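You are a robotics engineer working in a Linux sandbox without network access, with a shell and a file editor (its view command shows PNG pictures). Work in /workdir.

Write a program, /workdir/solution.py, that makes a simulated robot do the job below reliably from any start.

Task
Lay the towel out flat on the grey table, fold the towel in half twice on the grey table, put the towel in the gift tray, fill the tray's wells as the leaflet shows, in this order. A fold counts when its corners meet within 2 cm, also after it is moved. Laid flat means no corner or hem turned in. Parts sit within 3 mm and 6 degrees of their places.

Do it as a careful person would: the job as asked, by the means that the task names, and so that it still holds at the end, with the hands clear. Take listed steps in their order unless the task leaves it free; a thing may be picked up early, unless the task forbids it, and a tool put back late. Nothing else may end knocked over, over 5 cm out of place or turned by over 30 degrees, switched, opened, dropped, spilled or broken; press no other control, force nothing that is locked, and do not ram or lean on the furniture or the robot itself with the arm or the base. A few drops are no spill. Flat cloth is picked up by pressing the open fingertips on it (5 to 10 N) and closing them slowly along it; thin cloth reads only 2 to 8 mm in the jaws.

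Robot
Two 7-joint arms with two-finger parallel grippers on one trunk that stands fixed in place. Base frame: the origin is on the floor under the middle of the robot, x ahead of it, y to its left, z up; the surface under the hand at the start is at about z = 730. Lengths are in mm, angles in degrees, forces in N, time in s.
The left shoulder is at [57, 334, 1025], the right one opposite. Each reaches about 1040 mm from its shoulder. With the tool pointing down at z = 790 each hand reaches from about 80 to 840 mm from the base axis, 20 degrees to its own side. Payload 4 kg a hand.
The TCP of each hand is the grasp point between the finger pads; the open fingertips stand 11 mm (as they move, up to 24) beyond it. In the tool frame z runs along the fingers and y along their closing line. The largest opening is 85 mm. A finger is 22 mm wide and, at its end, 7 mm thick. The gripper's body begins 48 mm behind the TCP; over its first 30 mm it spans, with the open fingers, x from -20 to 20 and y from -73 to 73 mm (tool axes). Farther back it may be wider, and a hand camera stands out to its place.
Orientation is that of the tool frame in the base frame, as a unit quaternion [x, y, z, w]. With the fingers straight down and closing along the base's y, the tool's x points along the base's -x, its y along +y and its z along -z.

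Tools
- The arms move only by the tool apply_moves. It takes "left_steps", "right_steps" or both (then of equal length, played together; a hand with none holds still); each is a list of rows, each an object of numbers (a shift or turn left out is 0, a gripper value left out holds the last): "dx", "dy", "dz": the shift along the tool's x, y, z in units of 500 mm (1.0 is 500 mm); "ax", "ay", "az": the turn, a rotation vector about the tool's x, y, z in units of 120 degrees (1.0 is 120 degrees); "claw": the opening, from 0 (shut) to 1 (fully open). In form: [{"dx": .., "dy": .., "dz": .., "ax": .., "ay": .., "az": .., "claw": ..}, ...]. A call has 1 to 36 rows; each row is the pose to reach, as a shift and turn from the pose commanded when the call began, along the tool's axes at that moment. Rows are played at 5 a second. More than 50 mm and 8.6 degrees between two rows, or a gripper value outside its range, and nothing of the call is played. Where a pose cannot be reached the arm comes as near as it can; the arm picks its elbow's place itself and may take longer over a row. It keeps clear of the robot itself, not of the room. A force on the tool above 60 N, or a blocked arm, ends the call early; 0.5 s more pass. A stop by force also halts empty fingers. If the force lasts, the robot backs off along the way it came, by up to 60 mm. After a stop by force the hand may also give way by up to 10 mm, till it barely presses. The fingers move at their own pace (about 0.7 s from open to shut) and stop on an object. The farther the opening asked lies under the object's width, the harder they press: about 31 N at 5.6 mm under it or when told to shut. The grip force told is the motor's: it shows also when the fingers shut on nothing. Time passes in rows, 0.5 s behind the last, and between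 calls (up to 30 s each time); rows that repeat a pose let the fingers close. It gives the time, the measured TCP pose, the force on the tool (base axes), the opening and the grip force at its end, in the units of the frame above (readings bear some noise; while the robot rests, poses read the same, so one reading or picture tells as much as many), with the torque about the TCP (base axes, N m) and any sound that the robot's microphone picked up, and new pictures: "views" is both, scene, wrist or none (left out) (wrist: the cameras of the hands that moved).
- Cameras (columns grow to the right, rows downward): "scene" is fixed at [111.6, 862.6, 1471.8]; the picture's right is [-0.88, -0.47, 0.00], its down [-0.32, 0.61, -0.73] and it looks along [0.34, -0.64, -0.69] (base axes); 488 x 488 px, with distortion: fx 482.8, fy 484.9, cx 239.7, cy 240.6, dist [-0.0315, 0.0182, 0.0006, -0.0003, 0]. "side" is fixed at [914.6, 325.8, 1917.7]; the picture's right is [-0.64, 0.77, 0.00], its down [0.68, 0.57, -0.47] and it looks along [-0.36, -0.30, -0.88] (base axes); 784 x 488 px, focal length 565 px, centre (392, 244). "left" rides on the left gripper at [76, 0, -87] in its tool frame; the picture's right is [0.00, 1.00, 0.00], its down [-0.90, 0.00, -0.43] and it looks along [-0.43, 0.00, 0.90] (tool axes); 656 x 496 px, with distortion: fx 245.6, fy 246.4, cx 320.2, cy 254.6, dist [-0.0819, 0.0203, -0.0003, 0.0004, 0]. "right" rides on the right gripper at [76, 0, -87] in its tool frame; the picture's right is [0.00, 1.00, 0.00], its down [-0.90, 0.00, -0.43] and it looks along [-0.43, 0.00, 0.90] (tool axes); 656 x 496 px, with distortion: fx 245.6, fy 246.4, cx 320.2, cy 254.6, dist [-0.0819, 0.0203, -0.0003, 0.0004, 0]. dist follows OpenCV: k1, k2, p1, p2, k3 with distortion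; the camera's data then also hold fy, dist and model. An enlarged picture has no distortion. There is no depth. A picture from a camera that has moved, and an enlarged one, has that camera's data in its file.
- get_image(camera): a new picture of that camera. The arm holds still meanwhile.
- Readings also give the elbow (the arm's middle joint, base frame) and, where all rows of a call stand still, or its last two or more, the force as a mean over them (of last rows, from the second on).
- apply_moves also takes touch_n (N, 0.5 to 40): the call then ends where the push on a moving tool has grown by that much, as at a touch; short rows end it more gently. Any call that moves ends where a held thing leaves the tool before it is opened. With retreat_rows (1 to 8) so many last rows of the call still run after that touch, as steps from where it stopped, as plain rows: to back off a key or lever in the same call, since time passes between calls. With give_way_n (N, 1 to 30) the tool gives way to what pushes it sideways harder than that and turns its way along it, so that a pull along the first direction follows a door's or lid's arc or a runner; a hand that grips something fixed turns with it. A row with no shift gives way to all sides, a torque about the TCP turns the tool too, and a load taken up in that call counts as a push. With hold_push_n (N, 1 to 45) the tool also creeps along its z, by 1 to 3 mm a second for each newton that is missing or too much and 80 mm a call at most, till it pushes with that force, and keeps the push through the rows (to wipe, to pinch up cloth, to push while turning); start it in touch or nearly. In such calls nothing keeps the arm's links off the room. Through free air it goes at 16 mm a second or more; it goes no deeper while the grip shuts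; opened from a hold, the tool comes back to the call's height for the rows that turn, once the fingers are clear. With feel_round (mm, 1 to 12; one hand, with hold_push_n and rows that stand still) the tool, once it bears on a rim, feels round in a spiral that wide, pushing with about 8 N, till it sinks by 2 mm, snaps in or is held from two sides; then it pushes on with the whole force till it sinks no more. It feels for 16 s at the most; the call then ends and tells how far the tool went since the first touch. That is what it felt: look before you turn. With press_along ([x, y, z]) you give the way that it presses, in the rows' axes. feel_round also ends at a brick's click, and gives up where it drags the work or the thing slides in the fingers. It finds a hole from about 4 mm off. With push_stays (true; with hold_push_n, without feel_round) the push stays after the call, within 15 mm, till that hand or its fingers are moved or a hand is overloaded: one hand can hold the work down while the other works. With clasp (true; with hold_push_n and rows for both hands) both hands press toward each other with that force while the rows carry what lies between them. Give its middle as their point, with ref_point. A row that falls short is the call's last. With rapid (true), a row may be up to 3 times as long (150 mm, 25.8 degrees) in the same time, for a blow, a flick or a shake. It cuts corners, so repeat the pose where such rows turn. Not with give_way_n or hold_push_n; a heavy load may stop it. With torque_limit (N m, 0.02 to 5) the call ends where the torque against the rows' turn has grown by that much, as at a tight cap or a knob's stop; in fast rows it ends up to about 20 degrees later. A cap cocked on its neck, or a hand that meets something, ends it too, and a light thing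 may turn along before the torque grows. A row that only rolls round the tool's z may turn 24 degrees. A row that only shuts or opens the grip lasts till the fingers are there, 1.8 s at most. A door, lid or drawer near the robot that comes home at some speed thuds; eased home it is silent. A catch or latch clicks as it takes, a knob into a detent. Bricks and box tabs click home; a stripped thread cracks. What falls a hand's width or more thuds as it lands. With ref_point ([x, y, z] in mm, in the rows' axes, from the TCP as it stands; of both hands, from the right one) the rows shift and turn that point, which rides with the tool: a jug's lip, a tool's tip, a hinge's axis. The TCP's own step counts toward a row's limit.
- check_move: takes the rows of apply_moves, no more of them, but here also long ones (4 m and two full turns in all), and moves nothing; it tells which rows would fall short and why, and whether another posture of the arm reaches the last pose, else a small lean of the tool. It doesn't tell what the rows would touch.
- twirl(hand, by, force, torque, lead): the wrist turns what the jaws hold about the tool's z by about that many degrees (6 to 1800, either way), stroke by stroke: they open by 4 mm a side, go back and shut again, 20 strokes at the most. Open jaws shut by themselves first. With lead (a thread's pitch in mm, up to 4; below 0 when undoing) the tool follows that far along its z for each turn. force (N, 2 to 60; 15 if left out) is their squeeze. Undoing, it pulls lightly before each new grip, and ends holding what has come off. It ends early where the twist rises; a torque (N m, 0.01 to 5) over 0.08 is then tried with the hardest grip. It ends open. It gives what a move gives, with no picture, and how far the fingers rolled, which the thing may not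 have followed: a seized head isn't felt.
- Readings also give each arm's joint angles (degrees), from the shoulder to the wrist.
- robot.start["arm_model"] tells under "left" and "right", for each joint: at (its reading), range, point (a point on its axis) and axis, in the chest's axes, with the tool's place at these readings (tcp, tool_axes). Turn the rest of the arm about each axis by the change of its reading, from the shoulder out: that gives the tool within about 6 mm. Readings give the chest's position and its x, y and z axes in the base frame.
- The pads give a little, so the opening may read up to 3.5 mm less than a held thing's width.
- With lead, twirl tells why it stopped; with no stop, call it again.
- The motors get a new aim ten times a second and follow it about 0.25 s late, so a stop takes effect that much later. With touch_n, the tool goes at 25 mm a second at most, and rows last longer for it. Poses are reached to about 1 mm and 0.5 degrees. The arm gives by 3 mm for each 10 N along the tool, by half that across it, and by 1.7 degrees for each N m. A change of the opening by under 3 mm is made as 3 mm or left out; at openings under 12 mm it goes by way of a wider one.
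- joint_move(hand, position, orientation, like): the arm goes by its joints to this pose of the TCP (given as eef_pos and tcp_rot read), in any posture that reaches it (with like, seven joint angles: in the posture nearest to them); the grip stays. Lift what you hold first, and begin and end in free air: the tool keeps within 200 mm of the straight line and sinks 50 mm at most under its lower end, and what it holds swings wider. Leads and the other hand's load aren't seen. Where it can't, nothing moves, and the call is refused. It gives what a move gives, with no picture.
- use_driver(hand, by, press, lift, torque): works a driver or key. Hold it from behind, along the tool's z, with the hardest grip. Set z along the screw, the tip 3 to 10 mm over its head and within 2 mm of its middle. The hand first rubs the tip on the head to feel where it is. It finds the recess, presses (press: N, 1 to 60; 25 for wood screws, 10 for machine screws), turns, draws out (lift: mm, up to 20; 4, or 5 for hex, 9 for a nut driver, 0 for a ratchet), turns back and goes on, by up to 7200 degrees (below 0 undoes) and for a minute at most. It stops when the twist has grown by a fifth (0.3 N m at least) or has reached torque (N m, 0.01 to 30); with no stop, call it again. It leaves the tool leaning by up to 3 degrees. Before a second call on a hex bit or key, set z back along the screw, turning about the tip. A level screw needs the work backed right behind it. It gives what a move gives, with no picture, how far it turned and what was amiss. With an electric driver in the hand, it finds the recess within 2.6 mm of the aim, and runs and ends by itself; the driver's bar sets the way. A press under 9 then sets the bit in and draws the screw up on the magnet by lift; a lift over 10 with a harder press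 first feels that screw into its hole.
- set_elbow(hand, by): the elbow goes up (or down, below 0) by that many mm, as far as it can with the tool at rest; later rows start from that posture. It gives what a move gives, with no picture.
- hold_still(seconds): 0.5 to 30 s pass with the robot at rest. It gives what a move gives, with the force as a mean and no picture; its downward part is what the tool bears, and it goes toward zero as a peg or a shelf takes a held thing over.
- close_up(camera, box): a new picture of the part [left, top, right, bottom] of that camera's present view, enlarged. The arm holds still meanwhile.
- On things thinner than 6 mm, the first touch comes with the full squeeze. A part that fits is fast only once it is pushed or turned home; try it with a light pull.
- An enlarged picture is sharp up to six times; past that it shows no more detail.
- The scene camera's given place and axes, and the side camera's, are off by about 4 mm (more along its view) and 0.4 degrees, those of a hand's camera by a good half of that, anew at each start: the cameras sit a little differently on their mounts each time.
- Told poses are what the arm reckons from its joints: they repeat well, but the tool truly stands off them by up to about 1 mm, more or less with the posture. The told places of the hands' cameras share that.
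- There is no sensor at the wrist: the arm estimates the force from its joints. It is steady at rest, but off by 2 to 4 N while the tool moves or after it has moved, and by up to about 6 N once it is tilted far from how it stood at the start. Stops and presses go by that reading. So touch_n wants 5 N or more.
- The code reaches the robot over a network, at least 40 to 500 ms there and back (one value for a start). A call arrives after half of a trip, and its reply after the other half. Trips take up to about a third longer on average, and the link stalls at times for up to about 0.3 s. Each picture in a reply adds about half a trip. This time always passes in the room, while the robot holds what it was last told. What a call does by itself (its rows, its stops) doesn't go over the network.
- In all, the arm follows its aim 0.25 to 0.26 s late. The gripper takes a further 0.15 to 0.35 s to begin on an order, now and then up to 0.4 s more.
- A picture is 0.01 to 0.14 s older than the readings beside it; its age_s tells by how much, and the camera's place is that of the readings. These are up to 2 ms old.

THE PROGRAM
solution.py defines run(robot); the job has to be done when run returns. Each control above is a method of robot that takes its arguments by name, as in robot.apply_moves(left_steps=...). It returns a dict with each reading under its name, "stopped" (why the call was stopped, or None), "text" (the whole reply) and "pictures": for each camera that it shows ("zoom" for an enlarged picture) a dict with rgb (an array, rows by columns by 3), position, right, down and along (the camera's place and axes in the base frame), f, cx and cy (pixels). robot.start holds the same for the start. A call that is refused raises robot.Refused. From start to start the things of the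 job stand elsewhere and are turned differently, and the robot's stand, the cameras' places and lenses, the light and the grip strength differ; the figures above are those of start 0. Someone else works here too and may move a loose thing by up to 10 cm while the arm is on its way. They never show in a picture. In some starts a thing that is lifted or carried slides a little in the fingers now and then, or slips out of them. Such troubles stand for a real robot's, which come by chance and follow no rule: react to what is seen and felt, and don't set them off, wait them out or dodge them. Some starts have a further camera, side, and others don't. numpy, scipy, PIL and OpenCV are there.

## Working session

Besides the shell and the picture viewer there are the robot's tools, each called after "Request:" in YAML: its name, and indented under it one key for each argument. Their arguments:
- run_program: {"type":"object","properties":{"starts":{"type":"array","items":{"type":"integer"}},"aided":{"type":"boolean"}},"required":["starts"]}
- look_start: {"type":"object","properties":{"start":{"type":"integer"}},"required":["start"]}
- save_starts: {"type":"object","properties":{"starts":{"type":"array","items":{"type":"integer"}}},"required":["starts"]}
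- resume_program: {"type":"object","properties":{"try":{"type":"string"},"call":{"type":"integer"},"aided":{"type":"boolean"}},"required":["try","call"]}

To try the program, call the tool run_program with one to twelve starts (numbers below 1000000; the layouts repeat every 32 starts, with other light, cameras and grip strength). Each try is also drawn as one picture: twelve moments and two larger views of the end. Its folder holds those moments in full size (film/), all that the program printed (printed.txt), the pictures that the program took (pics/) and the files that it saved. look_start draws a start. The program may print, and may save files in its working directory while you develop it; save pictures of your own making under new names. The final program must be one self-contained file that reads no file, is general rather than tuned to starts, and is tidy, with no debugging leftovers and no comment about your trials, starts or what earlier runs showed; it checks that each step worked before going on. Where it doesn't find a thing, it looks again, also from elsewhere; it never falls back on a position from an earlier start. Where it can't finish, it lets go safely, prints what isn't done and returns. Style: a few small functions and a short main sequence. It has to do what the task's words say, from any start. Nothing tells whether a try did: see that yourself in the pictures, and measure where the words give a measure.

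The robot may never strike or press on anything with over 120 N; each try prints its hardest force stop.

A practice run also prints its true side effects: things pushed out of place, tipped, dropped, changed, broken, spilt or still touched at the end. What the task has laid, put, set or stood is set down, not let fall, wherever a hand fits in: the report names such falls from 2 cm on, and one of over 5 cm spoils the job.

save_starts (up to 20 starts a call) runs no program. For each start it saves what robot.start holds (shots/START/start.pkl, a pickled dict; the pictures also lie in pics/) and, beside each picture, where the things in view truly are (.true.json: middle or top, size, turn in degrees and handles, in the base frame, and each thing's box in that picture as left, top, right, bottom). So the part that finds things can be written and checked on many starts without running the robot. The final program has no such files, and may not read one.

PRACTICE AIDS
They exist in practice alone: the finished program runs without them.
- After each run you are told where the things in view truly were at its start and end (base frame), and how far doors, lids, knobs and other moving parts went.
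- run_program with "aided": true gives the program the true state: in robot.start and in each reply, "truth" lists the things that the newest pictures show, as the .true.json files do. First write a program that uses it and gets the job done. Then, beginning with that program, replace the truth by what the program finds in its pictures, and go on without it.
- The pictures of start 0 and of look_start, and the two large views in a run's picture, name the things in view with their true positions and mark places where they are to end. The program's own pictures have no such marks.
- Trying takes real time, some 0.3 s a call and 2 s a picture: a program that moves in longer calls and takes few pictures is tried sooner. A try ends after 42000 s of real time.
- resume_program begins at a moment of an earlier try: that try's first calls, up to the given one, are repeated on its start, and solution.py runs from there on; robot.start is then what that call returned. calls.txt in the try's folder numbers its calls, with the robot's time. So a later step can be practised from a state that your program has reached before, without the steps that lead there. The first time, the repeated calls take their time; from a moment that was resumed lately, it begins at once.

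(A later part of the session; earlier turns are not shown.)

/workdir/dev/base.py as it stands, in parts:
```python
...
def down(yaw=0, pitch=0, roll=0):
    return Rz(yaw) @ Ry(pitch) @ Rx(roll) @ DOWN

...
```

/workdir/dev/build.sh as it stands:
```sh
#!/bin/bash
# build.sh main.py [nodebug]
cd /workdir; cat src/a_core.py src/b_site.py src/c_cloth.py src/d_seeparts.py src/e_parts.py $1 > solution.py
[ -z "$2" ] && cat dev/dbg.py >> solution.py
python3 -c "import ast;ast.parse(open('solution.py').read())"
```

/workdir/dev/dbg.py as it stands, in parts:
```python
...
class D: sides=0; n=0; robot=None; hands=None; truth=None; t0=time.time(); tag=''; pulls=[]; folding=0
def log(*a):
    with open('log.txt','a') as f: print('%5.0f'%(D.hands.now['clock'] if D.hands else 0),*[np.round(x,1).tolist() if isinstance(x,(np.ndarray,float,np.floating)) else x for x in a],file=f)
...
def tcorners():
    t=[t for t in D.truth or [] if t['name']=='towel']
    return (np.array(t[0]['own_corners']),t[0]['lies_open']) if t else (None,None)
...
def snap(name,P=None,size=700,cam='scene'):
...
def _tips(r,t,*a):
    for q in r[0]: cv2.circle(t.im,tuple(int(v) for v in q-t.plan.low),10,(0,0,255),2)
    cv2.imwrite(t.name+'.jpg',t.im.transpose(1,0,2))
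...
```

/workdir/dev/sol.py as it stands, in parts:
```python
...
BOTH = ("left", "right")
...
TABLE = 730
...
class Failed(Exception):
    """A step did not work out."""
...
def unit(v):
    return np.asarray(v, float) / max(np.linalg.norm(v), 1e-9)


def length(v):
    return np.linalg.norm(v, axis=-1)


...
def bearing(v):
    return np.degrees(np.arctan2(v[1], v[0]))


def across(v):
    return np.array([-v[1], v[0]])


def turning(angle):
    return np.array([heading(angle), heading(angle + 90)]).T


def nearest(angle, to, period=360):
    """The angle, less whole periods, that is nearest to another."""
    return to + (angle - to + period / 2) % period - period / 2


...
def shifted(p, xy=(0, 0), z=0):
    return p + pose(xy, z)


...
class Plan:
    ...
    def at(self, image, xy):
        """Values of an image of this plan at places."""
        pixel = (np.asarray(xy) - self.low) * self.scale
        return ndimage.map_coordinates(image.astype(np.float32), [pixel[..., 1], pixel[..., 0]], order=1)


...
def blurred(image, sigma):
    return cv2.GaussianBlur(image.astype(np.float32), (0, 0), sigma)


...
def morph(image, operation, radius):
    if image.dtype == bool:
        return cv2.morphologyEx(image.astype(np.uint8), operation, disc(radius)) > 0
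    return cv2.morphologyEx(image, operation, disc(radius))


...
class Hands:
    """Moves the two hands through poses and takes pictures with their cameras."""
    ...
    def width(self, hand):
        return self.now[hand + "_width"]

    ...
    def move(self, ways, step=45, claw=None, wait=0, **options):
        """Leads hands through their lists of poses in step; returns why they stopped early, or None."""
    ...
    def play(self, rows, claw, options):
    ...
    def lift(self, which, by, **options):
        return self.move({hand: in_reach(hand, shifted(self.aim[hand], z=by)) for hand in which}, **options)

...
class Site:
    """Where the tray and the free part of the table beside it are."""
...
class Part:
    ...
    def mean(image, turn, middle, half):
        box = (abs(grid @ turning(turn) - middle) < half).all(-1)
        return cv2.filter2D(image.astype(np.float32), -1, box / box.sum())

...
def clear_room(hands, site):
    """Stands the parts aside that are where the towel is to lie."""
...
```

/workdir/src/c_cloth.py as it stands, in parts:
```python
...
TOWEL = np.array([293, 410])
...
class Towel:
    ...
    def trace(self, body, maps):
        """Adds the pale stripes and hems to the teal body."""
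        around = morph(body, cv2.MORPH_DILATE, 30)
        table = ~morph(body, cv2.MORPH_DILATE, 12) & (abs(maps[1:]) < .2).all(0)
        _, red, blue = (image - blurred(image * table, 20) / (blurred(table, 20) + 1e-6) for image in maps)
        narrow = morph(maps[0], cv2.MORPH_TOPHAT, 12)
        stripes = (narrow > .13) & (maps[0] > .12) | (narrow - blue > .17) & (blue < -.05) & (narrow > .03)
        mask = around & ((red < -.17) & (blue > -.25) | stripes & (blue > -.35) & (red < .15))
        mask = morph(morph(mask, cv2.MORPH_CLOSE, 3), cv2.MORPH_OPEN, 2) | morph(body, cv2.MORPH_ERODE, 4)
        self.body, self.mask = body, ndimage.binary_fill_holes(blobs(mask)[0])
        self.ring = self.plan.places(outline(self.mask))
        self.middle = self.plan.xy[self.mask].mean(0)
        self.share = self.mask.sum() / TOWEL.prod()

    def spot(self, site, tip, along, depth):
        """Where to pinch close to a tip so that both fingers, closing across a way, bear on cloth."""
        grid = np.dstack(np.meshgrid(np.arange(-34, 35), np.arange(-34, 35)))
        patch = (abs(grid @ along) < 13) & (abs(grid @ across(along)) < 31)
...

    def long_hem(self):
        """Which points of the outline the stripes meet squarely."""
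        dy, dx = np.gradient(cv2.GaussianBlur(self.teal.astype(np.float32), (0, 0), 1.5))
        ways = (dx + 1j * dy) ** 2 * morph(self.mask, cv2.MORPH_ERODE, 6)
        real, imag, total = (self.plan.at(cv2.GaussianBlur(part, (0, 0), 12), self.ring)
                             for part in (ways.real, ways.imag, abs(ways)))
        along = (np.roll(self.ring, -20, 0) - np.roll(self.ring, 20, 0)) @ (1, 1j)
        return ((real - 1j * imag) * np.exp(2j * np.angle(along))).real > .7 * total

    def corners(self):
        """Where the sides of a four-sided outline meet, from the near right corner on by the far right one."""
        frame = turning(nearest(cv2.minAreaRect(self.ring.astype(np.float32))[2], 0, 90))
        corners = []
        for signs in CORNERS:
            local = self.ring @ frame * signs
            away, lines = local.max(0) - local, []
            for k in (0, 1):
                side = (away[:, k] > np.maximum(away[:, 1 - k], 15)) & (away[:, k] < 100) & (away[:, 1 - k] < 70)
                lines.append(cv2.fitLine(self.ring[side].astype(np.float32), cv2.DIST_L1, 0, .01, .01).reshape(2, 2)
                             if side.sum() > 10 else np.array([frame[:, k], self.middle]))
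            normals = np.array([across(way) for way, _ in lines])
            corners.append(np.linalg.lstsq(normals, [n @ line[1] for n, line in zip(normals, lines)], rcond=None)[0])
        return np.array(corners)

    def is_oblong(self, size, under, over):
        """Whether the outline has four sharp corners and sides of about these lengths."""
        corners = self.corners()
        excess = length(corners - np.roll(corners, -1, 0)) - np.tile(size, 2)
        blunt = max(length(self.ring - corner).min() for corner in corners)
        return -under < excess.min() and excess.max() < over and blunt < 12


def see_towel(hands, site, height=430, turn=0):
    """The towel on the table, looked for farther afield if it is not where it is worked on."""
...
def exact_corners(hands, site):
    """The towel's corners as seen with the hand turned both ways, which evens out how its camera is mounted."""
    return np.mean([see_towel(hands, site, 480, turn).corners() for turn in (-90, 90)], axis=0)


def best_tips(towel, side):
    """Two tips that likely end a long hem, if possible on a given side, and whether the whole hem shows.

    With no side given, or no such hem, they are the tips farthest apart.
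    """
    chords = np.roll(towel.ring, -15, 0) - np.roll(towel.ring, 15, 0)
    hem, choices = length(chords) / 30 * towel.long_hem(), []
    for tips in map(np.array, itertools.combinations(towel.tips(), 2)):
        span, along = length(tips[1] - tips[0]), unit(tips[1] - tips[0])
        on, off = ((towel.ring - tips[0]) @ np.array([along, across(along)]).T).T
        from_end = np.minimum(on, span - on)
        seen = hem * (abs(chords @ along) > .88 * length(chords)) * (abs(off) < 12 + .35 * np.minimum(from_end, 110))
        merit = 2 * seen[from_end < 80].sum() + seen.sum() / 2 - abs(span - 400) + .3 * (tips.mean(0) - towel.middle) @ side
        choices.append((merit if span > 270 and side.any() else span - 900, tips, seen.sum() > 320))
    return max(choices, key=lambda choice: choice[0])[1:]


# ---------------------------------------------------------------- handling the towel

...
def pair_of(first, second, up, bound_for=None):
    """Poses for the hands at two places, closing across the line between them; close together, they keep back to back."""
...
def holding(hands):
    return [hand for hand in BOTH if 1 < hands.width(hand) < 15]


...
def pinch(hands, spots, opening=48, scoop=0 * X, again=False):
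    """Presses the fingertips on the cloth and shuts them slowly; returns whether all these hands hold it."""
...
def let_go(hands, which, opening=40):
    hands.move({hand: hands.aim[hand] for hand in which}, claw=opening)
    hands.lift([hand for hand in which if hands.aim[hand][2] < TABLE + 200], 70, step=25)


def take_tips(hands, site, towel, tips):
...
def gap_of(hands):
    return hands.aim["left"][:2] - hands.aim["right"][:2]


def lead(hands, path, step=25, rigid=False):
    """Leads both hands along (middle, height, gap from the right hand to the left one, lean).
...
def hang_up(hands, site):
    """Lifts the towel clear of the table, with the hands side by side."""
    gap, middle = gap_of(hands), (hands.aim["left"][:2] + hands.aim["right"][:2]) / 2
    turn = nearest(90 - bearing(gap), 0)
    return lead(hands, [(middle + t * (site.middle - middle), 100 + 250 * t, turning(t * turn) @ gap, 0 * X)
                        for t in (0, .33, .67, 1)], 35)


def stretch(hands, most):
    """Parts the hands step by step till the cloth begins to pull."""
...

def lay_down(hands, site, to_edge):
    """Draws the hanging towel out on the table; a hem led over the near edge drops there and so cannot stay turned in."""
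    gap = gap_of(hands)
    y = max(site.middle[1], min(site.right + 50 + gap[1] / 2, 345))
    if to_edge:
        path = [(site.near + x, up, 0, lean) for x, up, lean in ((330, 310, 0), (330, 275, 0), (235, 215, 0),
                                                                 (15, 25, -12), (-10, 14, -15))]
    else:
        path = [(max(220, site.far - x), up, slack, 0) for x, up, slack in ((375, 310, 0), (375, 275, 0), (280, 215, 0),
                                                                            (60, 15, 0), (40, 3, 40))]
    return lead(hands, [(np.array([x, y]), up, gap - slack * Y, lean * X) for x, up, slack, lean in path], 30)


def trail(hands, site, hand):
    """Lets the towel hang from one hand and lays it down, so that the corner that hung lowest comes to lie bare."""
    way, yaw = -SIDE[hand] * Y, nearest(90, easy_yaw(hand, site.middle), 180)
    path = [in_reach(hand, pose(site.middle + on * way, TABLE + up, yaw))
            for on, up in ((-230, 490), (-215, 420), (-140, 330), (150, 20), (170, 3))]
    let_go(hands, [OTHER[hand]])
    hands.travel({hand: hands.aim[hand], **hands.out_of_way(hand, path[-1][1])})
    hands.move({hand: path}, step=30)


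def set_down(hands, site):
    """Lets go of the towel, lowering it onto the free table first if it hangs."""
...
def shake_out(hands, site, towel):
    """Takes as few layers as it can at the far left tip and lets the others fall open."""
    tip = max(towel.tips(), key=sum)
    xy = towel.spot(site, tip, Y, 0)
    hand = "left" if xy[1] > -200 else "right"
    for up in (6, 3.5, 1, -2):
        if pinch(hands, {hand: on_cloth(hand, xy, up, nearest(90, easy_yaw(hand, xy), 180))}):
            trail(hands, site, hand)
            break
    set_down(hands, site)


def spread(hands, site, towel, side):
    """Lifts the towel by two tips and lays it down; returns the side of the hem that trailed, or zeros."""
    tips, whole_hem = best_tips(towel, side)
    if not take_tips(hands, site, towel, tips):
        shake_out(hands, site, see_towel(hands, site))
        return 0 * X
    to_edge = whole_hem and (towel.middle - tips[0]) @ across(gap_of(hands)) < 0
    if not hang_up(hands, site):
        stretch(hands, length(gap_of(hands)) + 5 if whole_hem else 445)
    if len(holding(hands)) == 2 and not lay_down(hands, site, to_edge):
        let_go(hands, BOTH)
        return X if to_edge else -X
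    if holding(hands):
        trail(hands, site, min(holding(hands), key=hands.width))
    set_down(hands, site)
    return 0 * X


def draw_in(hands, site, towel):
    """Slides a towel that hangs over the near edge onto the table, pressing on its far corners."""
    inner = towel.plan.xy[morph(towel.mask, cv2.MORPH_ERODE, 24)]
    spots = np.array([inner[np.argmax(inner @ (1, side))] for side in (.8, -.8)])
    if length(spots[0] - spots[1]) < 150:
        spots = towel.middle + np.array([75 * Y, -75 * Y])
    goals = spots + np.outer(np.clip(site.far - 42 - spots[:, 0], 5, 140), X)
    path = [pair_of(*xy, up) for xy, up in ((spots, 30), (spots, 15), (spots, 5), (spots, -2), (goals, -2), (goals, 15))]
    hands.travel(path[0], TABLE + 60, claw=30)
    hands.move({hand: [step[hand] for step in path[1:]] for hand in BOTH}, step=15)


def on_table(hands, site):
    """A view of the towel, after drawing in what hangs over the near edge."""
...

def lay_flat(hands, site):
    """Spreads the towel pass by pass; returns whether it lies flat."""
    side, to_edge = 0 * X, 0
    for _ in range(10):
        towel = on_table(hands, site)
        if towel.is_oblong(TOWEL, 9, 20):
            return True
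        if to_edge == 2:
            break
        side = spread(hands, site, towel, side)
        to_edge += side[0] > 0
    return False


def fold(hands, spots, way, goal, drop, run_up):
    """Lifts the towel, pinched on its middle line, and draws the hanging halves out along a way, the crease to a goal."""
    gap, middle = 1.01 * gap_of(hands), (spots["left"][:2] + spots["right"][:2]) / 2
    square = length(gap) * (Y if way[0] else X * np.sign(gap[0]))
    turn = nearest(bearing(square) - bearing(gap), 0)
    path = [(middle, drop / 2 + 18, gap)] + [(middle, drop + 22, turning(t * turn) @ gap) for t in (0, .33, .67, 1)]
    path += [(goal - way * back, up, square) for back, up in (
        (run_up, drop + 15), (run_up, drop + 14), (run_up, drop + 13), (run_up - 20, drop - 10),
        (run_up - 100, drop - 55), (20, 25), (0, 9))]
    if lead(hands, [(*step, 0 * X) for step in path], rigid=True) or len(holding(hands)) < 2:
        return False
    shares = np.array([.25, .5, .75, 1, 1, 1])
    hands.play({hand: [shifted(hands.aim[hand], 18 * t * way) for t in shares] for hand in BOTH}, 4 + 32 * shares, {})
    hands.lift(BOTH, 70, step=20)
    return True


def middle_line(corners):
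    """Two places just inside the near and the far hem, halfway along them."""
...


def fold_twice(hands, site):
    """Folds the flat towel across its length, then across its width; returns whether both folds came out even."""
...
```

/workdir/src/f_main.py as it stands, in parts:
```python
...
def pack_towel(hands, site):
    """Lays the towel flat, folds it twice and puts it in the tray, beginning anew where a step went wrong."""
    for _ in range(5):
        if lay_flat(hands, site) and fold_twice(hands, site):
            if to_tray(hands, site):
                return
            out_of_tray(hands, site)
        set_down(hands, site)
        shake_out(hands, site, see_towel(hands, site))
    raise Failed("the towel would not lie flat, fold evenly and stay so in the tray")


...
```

View /workdir/dev/m.png

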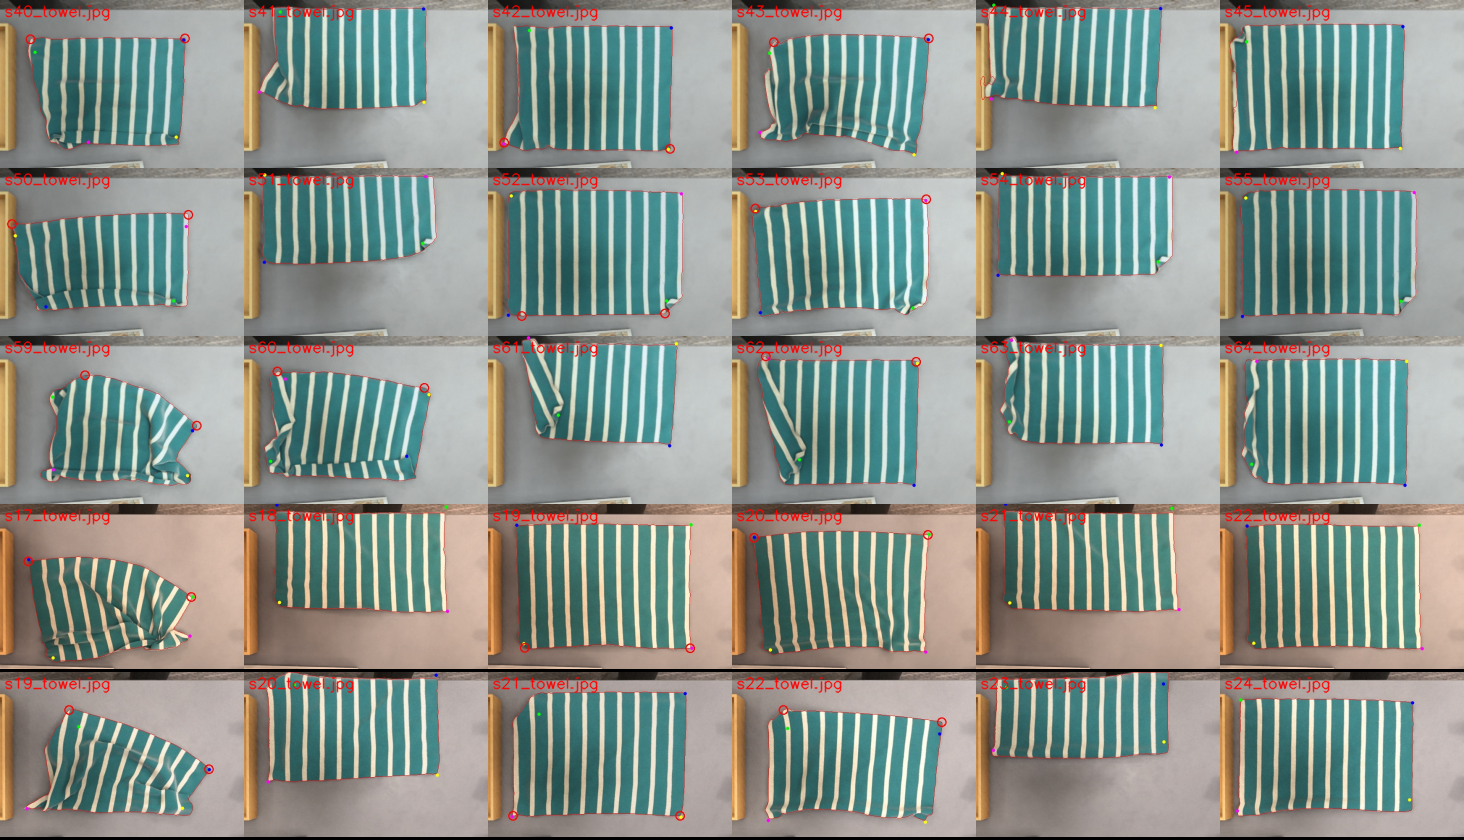

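```bash
cd /workdir; python3 - <<'E'
p='src/c_cloth.py'; s=open(p).read()
a=s.index('    def long_hem('); b=s.index('    def corners(')
s=s[:a]+'''    def hem_share(self, tips):
        """How much of the line between two tips the stripes meet squarely, as they do a long hem that lies on top."""
        along = unit(tips[1] - tips[0])
        band = np.linspace(*tips, 40)[:, None] + np.outer(np.arange(-24, 25, 6), across(along))
        real, imag, total = (self.plan.at(image, band) for image in self.grain)
        return (((real - 1j * imag) * (along @ (1, 1j)) ** 2).real > .75 * total + .001).any(1).mean()

'''+s[b:]
s=s.replace('''        self.share = self.mask.sum() / TOWEL.prod()
''','''        self.share = self.mask.sum() / TOWEL.prod()
        dy, dx = np.gradient(blurred(self.teal, 1.5))
        ways = (dx + 1j * dy) ** 2 * morph(self.mask, cv2.MORPH_ERODE, 5)
        self.grain = [blurred(part, 7) for part in (ways.real, ways.imag, abs(ways))]
''')
a=s.index('def best_tips('); b=s.index('# ---------------------------------------------------------------- handling the towel')
s=s[:a]+'''def best_tips(towel, side):
    """The two tips that likeliest end a long hem, rather on a given side, and how much of that hem shows.

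    Where no hem shows, they are the tips farthest apart.
    """
    pairs = [np.array(tips) for tips in itertools.combinations(towel.tips(), 2)]
    spans = np.array([length(first - second) for first, second in pairs])
    shown = np.array([towel.hem_share(tips) for tips in pairs]) * (spans > 240)
    sides = (np.mean(pairs, axis=1) - towel.middle) @ side
    k = np.argmax(np.minimum(shown, .8) - abs(spans - 405) / 400 + sides / 3000 - (shown < .4))
    return (pairs[k], shown[k]) if shown[k] >= .4 else (pairs[spans.argmax()], 0)


'''+s[b:]
a=s.index('def lay_down('); b=s.index('def trail(')
s=s[:a]+'''def lay_down(hands, site, to_edge):
    """Draws the hanging towel out on the table; the hem that hangs over the near edge cannot stay turned in."""
    gap = gap_of(hands)
    y = max(site.middle[1], min(site.right + 50 + gap[1] / 2, 345))
    if to_edge:
        path = ((340, 315, 0, 0), (340, 305, 0, 0), (340, 304, 0, 0), (330, 295, 0, 0), (240, 255, 0, 0), (150, 175, 0, 0),
                (15, 25, 0, -12), (-10, 14, 0, -15))
    else:
        path = ((-25, 320, 0, 0), (-25, 240, 0, 0), (-25, 235, 0, 0), (70, 215, 0, 0), (283, 15, 0, 0), (303, 3, 40, 0))
    return lead(hands, [(np.array([site.near + x, y]), up, gap - slack * Y, lean * X) for x, up, slack, lean in path], 30)


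'''+s[b:]
s=s.replace('''    """Takes as few layers as it can at the far left tip and lets the others fall open."""
    tip = max(towel.tips(), key=sum)''','''    """Takes as few layers as it can at the near left tip and lets the others fall open."""
    tip = max(towel.tips(), key=lambda tip: tip[1] - 2 * tip[0])''')
a=s.index('def spread('); b=s.index('def draw_in(')
s=s[:a]+'''def spread(hands, site, towel, tips, whole_hem):
    """Lifts the towel by two tips, draws them apart and lays it down."""
    if not take_tips(hands, site, towel, tips):
        return shake_out(hands, site, see_towel(hands, site))
    to_edge = whole_hem and (towel.middle - tips[0]) @ across(gap_of(hands)) < 0
    if not hang_up(hands, site):
        stretch(hands, length(gap_of(hands)) + 5 if whole_hem else 445)
    if len(holding(hands)) == 2 and not lay_down(hands, site, to_edge):
        return let_go(hands, BOTH)
    if holding(hands):
        trail(hands, site, min(holding(hands), key=hands.width))
    set_down(hands, site)


'''+s[b:]
a=s.index('def lay_flat('); b=s.index('def fold(')
s=s[:a]+'''def lay_flat(hands, site):
    """Spreads the towel pass by pass, and shakes it out where that leads nowhere."""
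    blind = nearly = 0
    for _ in range(40):
        towel = on_table(hands, site)
        if towel.is_oblong(TOWEL, 9, 20):
            return
        tips, shown = best_tips(towel, X if nearly == 2 else -X)
        blind, nearly = 0 if shown else blind + 1, nearly + (towel.share > .85)
        if blind > 2 or nearly > 4:
            shake_out(hands, site, towel)
            blind = nearly = 0
        else:
            spread(hands, site, towel, tips, shown > .7 and towel.share > .6 and length(tips[0] - tips[1]) > 350)
    raise Failed("the towel would not lie flat")


'''+s[b:]
open(p,'w').write(s)
p='src/f_main.py'; s=open(p).read()
s=s.replace("        if lay_flat(hands, site) and fold_twice(hands, site):","        lay_flat(hands, site)\n        if fold_twice(hands, site):")
open(p,'w').write(s)
p='dev/dbg.py'; s=open(p).read()
s=s.replace("    for q in r[0]: cv2.circle(t.im","    log('  hem %.2f span %d'%(r[1],length(r[0][0]-r[0][1])))\n    for q in r[0]: cv2.circle(t.im")
open(p,'w').write(s)
E
cat > dev/y1.py <<'E'
def cs():
    D.truth=D.robot.get_image(camera='scene').get('truth'); return tcorners()[0]
def rep(h,tag,two):
    c=cs()
    if c is None: return log('  L',tag,'no truth')
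    g=unit(gap_of(h)); F=np.array([[*g,0],[*across(g),0],[0,0,1]]); m=(h.aim['left'][:3]+h.aim['right'][:3])/2; q=(c-m)@F.T
    if two: log('  L',tag,*['%d,%d,%d'%tuple(v) for v in (q-q.mean(0)).round()],'max %d'%max(length(a-b) for a in c for b in c),'mean %d,%d,%d'%tuple(q.mean(0)),'w',h.width('left'),h.width('right'))
    else: log('  L',tag,*['%d,%d,%d'%tuple((q[i]-q[j]).round()) for i,j in((0,1),(3,2))],'mean %d,%d,%d'%tuple(q.mean(0)),'w',h.width('left'),h.width('right'))
def go(h,path,step=25,wait=0):
    r=lead(h,[(*p,0*X) for p in path],step,rigid=True)
    if wait: h.move({k:h.aim[k] for k in BOTH},wait=wait)
    return r
def mid(h): return (h.aim['left'][:2]+h.aim['right'][:2])/2
def slip(h,way):
    shares = np.array([.25, .5, .75, 1, 1, 1])
    h.play({hand: [shifted(h.aim[hand], 18 * t * way) for t in shares] for hand in BOTH}, 4 + 32 * shares, {}); h.lift(BOTH, 70, step=20)
def land(h,kind,way,goal,drop,gap,edge):
    P={'old':[(drop+65+25*(drop<150),drop+15),(drop+45+25*(drop<150),drop-10),(drop-35+25*(drop<150),drop-55)],
       'flat':[(drop+100+60*(drop<150),drop+12),(drop+60*(drop<150),drop-20),(drop*.55,drop*.55)],
       'edge':[(edge+25,drop+12),(edge+25,drop-50),(edge-60,drop-60)]}[kind]+[(20,25),(0,9)]
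    P=[(goal-way*b,up,gap) for b,up in P]
    go(h,[(mid(h)-way*40*(h.aim['left'][2]<TABLE+50),drop+20,gap),P[0]],wait=10); go(h,P[1:],18)
def cycle(h,site):
    lay_flat(h,site); D.folding=1
    sp=pair_of(*middle_line(exact_corners(h,site)),-.5); c=tcorners()[0][:,:2]
    m=[(c[0]+c[1])/2,(c[2]+c[3])/2]; log('  L off',*['%.1f'%(p[1]-min(m,key=lambda q:length(q-p[:2]))[1]) for p in sp.values()])
    if not pinch(h,sp): return
    gap=1.01*gap_of(h); m=mid(h); turn=nearest(90-bearing(gap),0)
    go(h,[(m,120,gap),(m,227,gap)],wait=8); rep(h,'hang1',0)
    go(h,[(m,227,turning(t*turn)@gap) for t in(.33,.67,1)],wait=8); rep(h,'turned',0); gap=gap_of(h)
    goal=np.array([site.far-65,site.right+190])
    for kind in('old','flat','edge','flat','edge'):
        land(h,kind,X,goal,205,gap,goal[0]-site.near); rep(h,kind,0)
        if len(holding(h))<2: return
    slip(h,X); see_towel(h,site)
    sp=pair_of(*middle_line(exact_corners(h,site)),-1.5); pinch(h,sp)
    for k in range(3):
        pinch(h,sp,44,again=True)
        if min(map(h.width,BOTH))>3.8: break
    gap=1.01*gap_of(h); m=mid(h); gap=X*np.sign(gap[0])*length(gap)
    go(h,[(m,80,gap),(m,155,gap)],wait=8); rep(h,'hang2',1); snap('h',[*m,820],300)
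    goal=np.array([site.near+150,site.right+95])
    for kind in('old','flat','flat'):
        land(h,kind,-Y,goal,128,gap,0); rep(h,kind,1)
        if len(holding(h))<2: return
    turn=nearest(90-bearing(gap),0); m=site.middle
    go(h,[(m,155,gap)]+[(m,155,turning(t*turn)@gap) for t in(.33,.67,1)]); gap=gap_of(h); goal=np.array([site.near+230,site.right+190])
    for kind in('edge','edge'):
        land(h,kind,X,goal,128,gap,goal[0]-site.near); rep(h,kind,1)
    slip(h,X); see_towel(h,site)
def run(robot):
    h=Hands(robot); site=Site(h); clear_room(h,site)
    while True:
        cycle(h,site); set_down(h,site)
        if h.now['clock']>640: break
        shake_out(h,site,see_towel(h,site))
E
dev/build.sh dev/y1.py; python3 -c "import solution"
```

```text
(no output)
```

Request:
run_program:
  starts: [0,6,12,13,15,19]
  aided: true

```text
start 0: the program ran to its end; ended at 1208 s after 477 calls; force stops 0; side effects: none; picture: runs/050_start0/film.png
truly, at the start (base frame, mm): towel middle [500.0, 28.0, 753.0], its own corners [[529.0, 143.0, 732.0], [468.0, 47.0, 731.0], [390.0, -45.0, 741.0], [596.0, 47.0, 731.0]], 20% lying open; grey table top [615.0, 55.0, 730.0], turned -90.0 degrees; gift tray top [475.0, -249.0, 735.0], turned -90.0 degrees; cedar block middle [533.0, 384.0, 752.0], turned -123.0 degrees; cedar block middle [598.0, 389.0, 752.0], turned 35.0 degrees; soap bar middle [672.0, 325.0, 752.0], turned 90.0 degrees; teal mending spool middle [537.0, 472.0, 753.0], turned 121.0 degrees; yellow mending spool middle [374.0, 297.0, 753.0], turned -55.0 degrees; cream mending spool middle [383.0, 491.0, 753.0], turned 59.0 degrees; gift tray leaflet middle [790.0, -116.0, 863.0], turned -92.0 degrees; gift tray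 middle [475.0, -275.0, 745.0], turned -90.0 degrees
truly, at the end (base frame, mm): towel middle [453.0, 63.0, 742.0], its own corners [[462.0, -44.0, 731.0], [392.0, -15.0, 731.0], [385.0, -27.0, 738.0], [410.0, -42.0, 739.0]], 21% lying open; grey table top [615.0, 55.0, 730.0], turned -90.0 degrees; gift tray top [475.0, -249.0, 735.0], turned -90.0 degrees; cedar block middle [699.0, 484.0, 752.0], turned -115.0 degrees; cedar block middle [625.0, 453.0, 752.0], turned 42.0 degrees; soap bar middle [728.0, 319.0, 752.0], turned 91.0 degrees; teal mending spool middle [537.0, 472.0, 753.0], turned 121.0 degrees; yellow mending spool middle [459.0, 513.0, 753.0], turned -25.0 degrees; cream mending spool middle [383.0, 491.0, 753.0], turned 59.0 degrees; gift tray middle [475.0, -275.0, 745.0], turned -90.0 degrees; hand wheel middle [350.0, -560.0, 761.0], turned 90.0 degrees; stretcher middle [530.0, -532.0, 747.0], turned 0.0 degrees; loom beam middle [524.0, -590.0, 743.0], turned -90.0 degrees

start 6: the program ran to its end; ended at 1009 s after 377 calls; force stops 0; side effects: none; picture: runs/050_start6/film.png
truly, at the start (base frame, mm): towel middle [497.0, -68.0, 756.0], its own corners [[511.0, 44.0, 731.0], [452.0, -47.0, 731.0], [393.0, -111.0, 743.0], [596.0, -40.0, 731.0]], 21% lying open; grey table top [565.0, -45.0, 730.0], turned -90.0 degrees; gift tray top [425.0, -349.0, 735.0], turned -90.0 degrees; cedar block middle [326.0, 319.0, 752.0], turned -8.0 degrees; cedar block middle [380.0, 304.0, 752.0], turned 8.0 degrees; soap bar middle [298.0, 372.0, 752.0], turned 112.0 degrees; teal mending spool middle [658.0, 248.0, 753.0], turned 84.0 degrees; yellow mending spool middle [512.0, 356.0, 753.0], turned -8.0 degrees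; cream mending spool middle [717.0, 111.0, 753.0], turned 107.0 degrees; gift tray leaflet middle [734.0, -264.0, 863.0], turned -79.0 degrees; gift tray middle [425.0, -375.0, 745.0], turned -90.0 degrees
truly, at the end (base frame, mm): towel middle [446.0, -36.0, 734.0], its own corners [[359.0, 54.0, 731.0], [429.0, 16.0, 731.0], [374.0, 62.0, 735.0], [370.0, 60.0, 735.0]], 27% lying open; grey table top [565.0, -45.0, 730.0], turned -90.0 degrees; gift tray top [425.0, -349.0, 735.0], turned -90.0 degrees; cedar block middle [391.0, 387.0, 752.0], turned 3.0 degrees; cedar block middle [570.0, 417.0, 752.0], turned 23.0 degrees; soap bar middle [298.0, 372.0, 752.0], turned 112.0 degrees; teal mending spool middle [658.0, 248.0, 753.0], turned 84.0 degrees; yellow mending spool middle [512.0, 356.0, 753.0], turned -8.0 degrees; cream mending spool middle [717.0, 111.0, 753.0], turned 107.0 degrees; gift tray middle [425.0, -375.0, 745.0], turned -90.0 degrees; stretcher middle [480.0, -632.0, 747.0], turned 0.0 degrees; hand wheel middle [300.0, -660.0, 761.0], turned 90.0 degrees; loom beam middle [474.0, -690.0, 743.0], turned -90.0 degrees; gift tray leaflet middle [734.0, -264.0, 863.0], turned -79.0 degrees

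start 12: the program ran to its end; ended at 918 s after 394 calls; force stops 0; side effects: none; picture: runs/050_start12/film.png
truly, at the start (base frame, mm): towel middle [399.0, -152.0, 751.0], its own corners [[354.0, -34.0, 731.0], [392.0, -148.0, 733.0], [337.0, -254.0, 736.0], [493.0, -93.0, 731.0]], 23% lying open; grey table top [515.0, -145.0, 730.0], turned -90.0 degrees; gift tray top [375.0, -449.0, 735.0], turned -90.0 degrees; cedar block middle [535.0, 218.0, 752.0], turned -171.0 degrees; cedar block middle [334.0, 240.0, 752.0], turned 19.0 degrees; soap bar middle [699.0, 83.0, 752.0], turned 82.0 degrees; teal mending spool middle [238.0, 108.0, 753.0], turned 129.0 degrees; yellow mending spool middle [597.0, 104.0, 753.0], turned 122.0 degrees; cream mending spool middle [407.0, 266.0, 753.0], turned -132.0 degrees; gift tray middle [375.0, -475.0, 745.0], turned -90.0 degrees; gift tray leaflet middle [684.0, -277.0, 863.0], turned -99.0 degrees
truly, at the end (base frame, mm): towel middle [352.0, -159.0, 740.0], its own corners [[295.0, -43.0, 731.0], [240.0, -139.0, 737.0], [254.0, -121.0, 731.0], [310.0, -35.0, 731.0]], 29% lying open; grey table top [515.0, -145.0, 730.0], turned -90.0 degrees; gift tray top [375.0, -449.0, 735.0], turned -90.0 degrees; cedar block middle [565.0, 260.0, 752.0], turned -168.0 degrees; cedar block middle [334.0, 240.0, 752.0], turned 19.0 degrees; soap bar middle [699.0, 83.0, 752.0], turned 82.0 degrees; teal mending spool middle [490.0, 289.0, 753.0], turned 175.0 degrees; yellow mending spool middle [624.0, 124.0, 753.0], turned 124.0 degrees; cream mending spool middle [407.0, 266.0, 753.0], turned -132.0 degrees

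start 13: the program ran to its end; ended at 784 s after 348 calls; force stops 0; side effects: none; picture: runs/050_start13/film.png
truly, at the start (base frame, mm): towel middle [483.0, 255.0, 751.0], its own corners [[458.0, 400.0, 737.0], [442.0, 258.0, 731.0], [387.0, 206.0, 746.0], [590.0, 279.0, 731.0]], 21% lying open; grey table top [615.0, 255.0, 730.0], turned -90.0 degrees; gift tray top [475.0, -49.0, 735.0], turned -90.0 degrees; cedar block middle [486.0, 574.0, 752.0], turned 124.0 degrees; cedar block middle [622.0, 588.0, 752.0], turned -91.0 degrees; soap bar middle [407.0, 624.0, 752.0], turned -73.0 degrees; teal mending spool middle [609.0, 651.0, 753.0], turned -40.0 degrees; yellow mending spool middle [314.0, 564.0, 753.0], turned 159.0 degrees; cream mending spool middle [543.0, 491.0, 753.0], turned 48.0 degrees; gift tray middle [475.0, -75.0, 745.0], turned -90.0 degrees
truly, at the end (base frame, mm): towel middle [476.0, 251.0, 735.0], its own corners [[393.0, 165.0, 733.0], [400.0, 161.0, 731.0], [395.0, 162.0, 736.0], [393.0, 162.0, 734.0]], 26% lying open; grey table top [615.0, 255.0, 730.0], turned -90.0 degrees; gift tray top [475.0, -49.0, 735.0], turned -90.0 degrees; cedar block middle [441.0, 698.0, 752.0], turned 138.0 degrees; cedar block middle [727.0, 532.0, 752.0], turned -99.0 degrees; soap bar middle [560.0, 714.0, 752.0], turned -75.0 degrees; teal mending spool middle [609.0, 651.0, 753.0], turned -40.0 degrees; yellow mending spool middle [336.0, 669.0, 753.0], turned 167.0 degrees; cream mending spool middle [515.0, 654.0, 753.0], turned 64.0 degrees; gift tray leaflet middle [796.0, 69.0, 863.0], turned -93.0 degrees; gift tray middle [475.0, -75.0, 745.0], turned -90.0 degrees

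start 15: the program ran to its end; ended at 1443 s after 612 calls; force stops 0; side effects: none; picture: runs/050_start15/film.png
truly, at the start (base frame, mm): towel middle [509.0, -169.0, 753.0], its own corners [[426.0, -63.0, 731.0], [470.0, -189.0, 731.0], [468.0, -260.0, 739.0], [511.0, -106.0, 732.0]], 20% lying open; grey table top [565.0, -145.0, 730.0], turned -90.0 degrees; gift tray top [425.0, -449.0, 735.0], turned -90.0 degrees; cedar block middle [596.0, 209.0, 752.0], turned 168.0 degrees; cedar block middle [357.0, 260.0, 752.0], turned -132.0 degrees; soap bar middle [635.0, 139.0, 752.0], turned 155.0 degrees; teal mending spool middle [498.0, 160.0, 753.0], turned -165.0 degrees; yellow mending spool middle [446.0, 299.0, 753.0], turned -41.0 degrees; cream mending spool middle [556.0, 112.0, 753.0], turned 116.0 degrees; gift tray leaflet middle [683.0, -301.0, 863.0], turned -90.0 degrees; gift tray middle [425.0, -475.0, 745.0], turned -90.0 degrees
truly, at the end (base frame, mm): towel middle [395.0, -163.0, 740.0], its own corners [[260.0, -192.0, 731.0], [327.0, -53.0, 740.0], [351.0, -39.0, 731.0], [391.0, -176.0, 731.0]], 31% lying open; grey table top [565.0, -145.0, 730.0], turned -90.0 degrees; gift tray top [425.0, -449.0, 735.0], turned -90.0 degrees; cedar block middle [615.0, 257.0, 752.0], turned 180.0 degrees; cedar block middle [357.0, 260.0, 752.0], turned -132.0 degrees; soap bar middle [674.0, 152.0, 752.0], turned 158.0 degrees; teal mending spool middle [524.0, 258.0, 753.0], turned -152.0 degrees; yellow mending spool middle [446.0, 299.0, 753.0], turned -41.0 degrees; cream mending spool middle [675.0, 62.0, 753.0], turned 116.0 degrees; gift tray leaflet middle [691.0, -303.0, 863.0], turned -90.0 degrees

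start 19: the program ran to its end; ended at 762 s after 332 calls; force stops 0; side effects: none; picture: runs/050_start19/film.png
truly, at the start (base frame, mm): towel middle [655.0, 48.0, 754.0], its own corners [[632.0, 175.0, 731.0], [611.0, 33.0, 731.0], [566.0, -81.0, 736.0], [753.0, 91.0, 749.0]], 21% lying open; grey table top [715.0, 55.0, 730.0], turned -90.0 degrees; gift tray top [575.0, -249.0, 735.0], turned -90.0 degrees; cedar block middle [525.0, 372.0, 752.0], turned -154.0 degrees; cedar block middle [676.0, 504.0, 752.0], turned -70.0 degrees; soap bar middle [816.0, 382.0, 752.0], turned -81.0 degrees; teal mending spool middle [703.0, 414.0, 753.0], turned 175.0 degrees; yellow mending spool middle [493.0, 306.0, 753.0], turned -145.0 degrees; cream mending spool middle [536.0, 515.0, 753.0], turned -84.0 degrees; gift tray middle [575.0, -275.0, 745.0], turned -90.0 degrees; gift tray leaflet middle [883.0, -95.0, 863.0], turned -77.0 degrees
truly, at the end (base frame, mm): towel middle [538.0, 84.0, 745.0], its own corners [[449.0, 53.0, 736.0], [503.0, -10.0, 737.0], [437.0, -4.0, 735.0], [500.0, 136.0, 731.0]], 27% lying open; grey table top [715.0, 55.0, 730.0], turned -90.0 degrees; gift tray top [575.0, -249.0, 735.0], turned -90.0 degrees; cedar block middle [736.0, 456.0, 752.0], turned -148.0 degrees; cedar block middle [676.0, 504.0, 752.0], turned -70.0 degrees; soap bar middle [816.0, 382.0, 752.0], turned -81.0 degrees; teal mending spool middle [601.0, 456.0, 753.0], turned -179.0 degrees; yellow mending spool middle [466.0, 456.0, 753.0], turned -125.0 degrees; cream mending spool middle [536.0, 515.0, 753.0], turned -84.0 degrees; gift tray middle [575.0, -275.0, 745.0], turned -90.0 degrees; gift tray leaflet middle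 [883.0, -95.0, 863.0], turned -77.0 degrees
```

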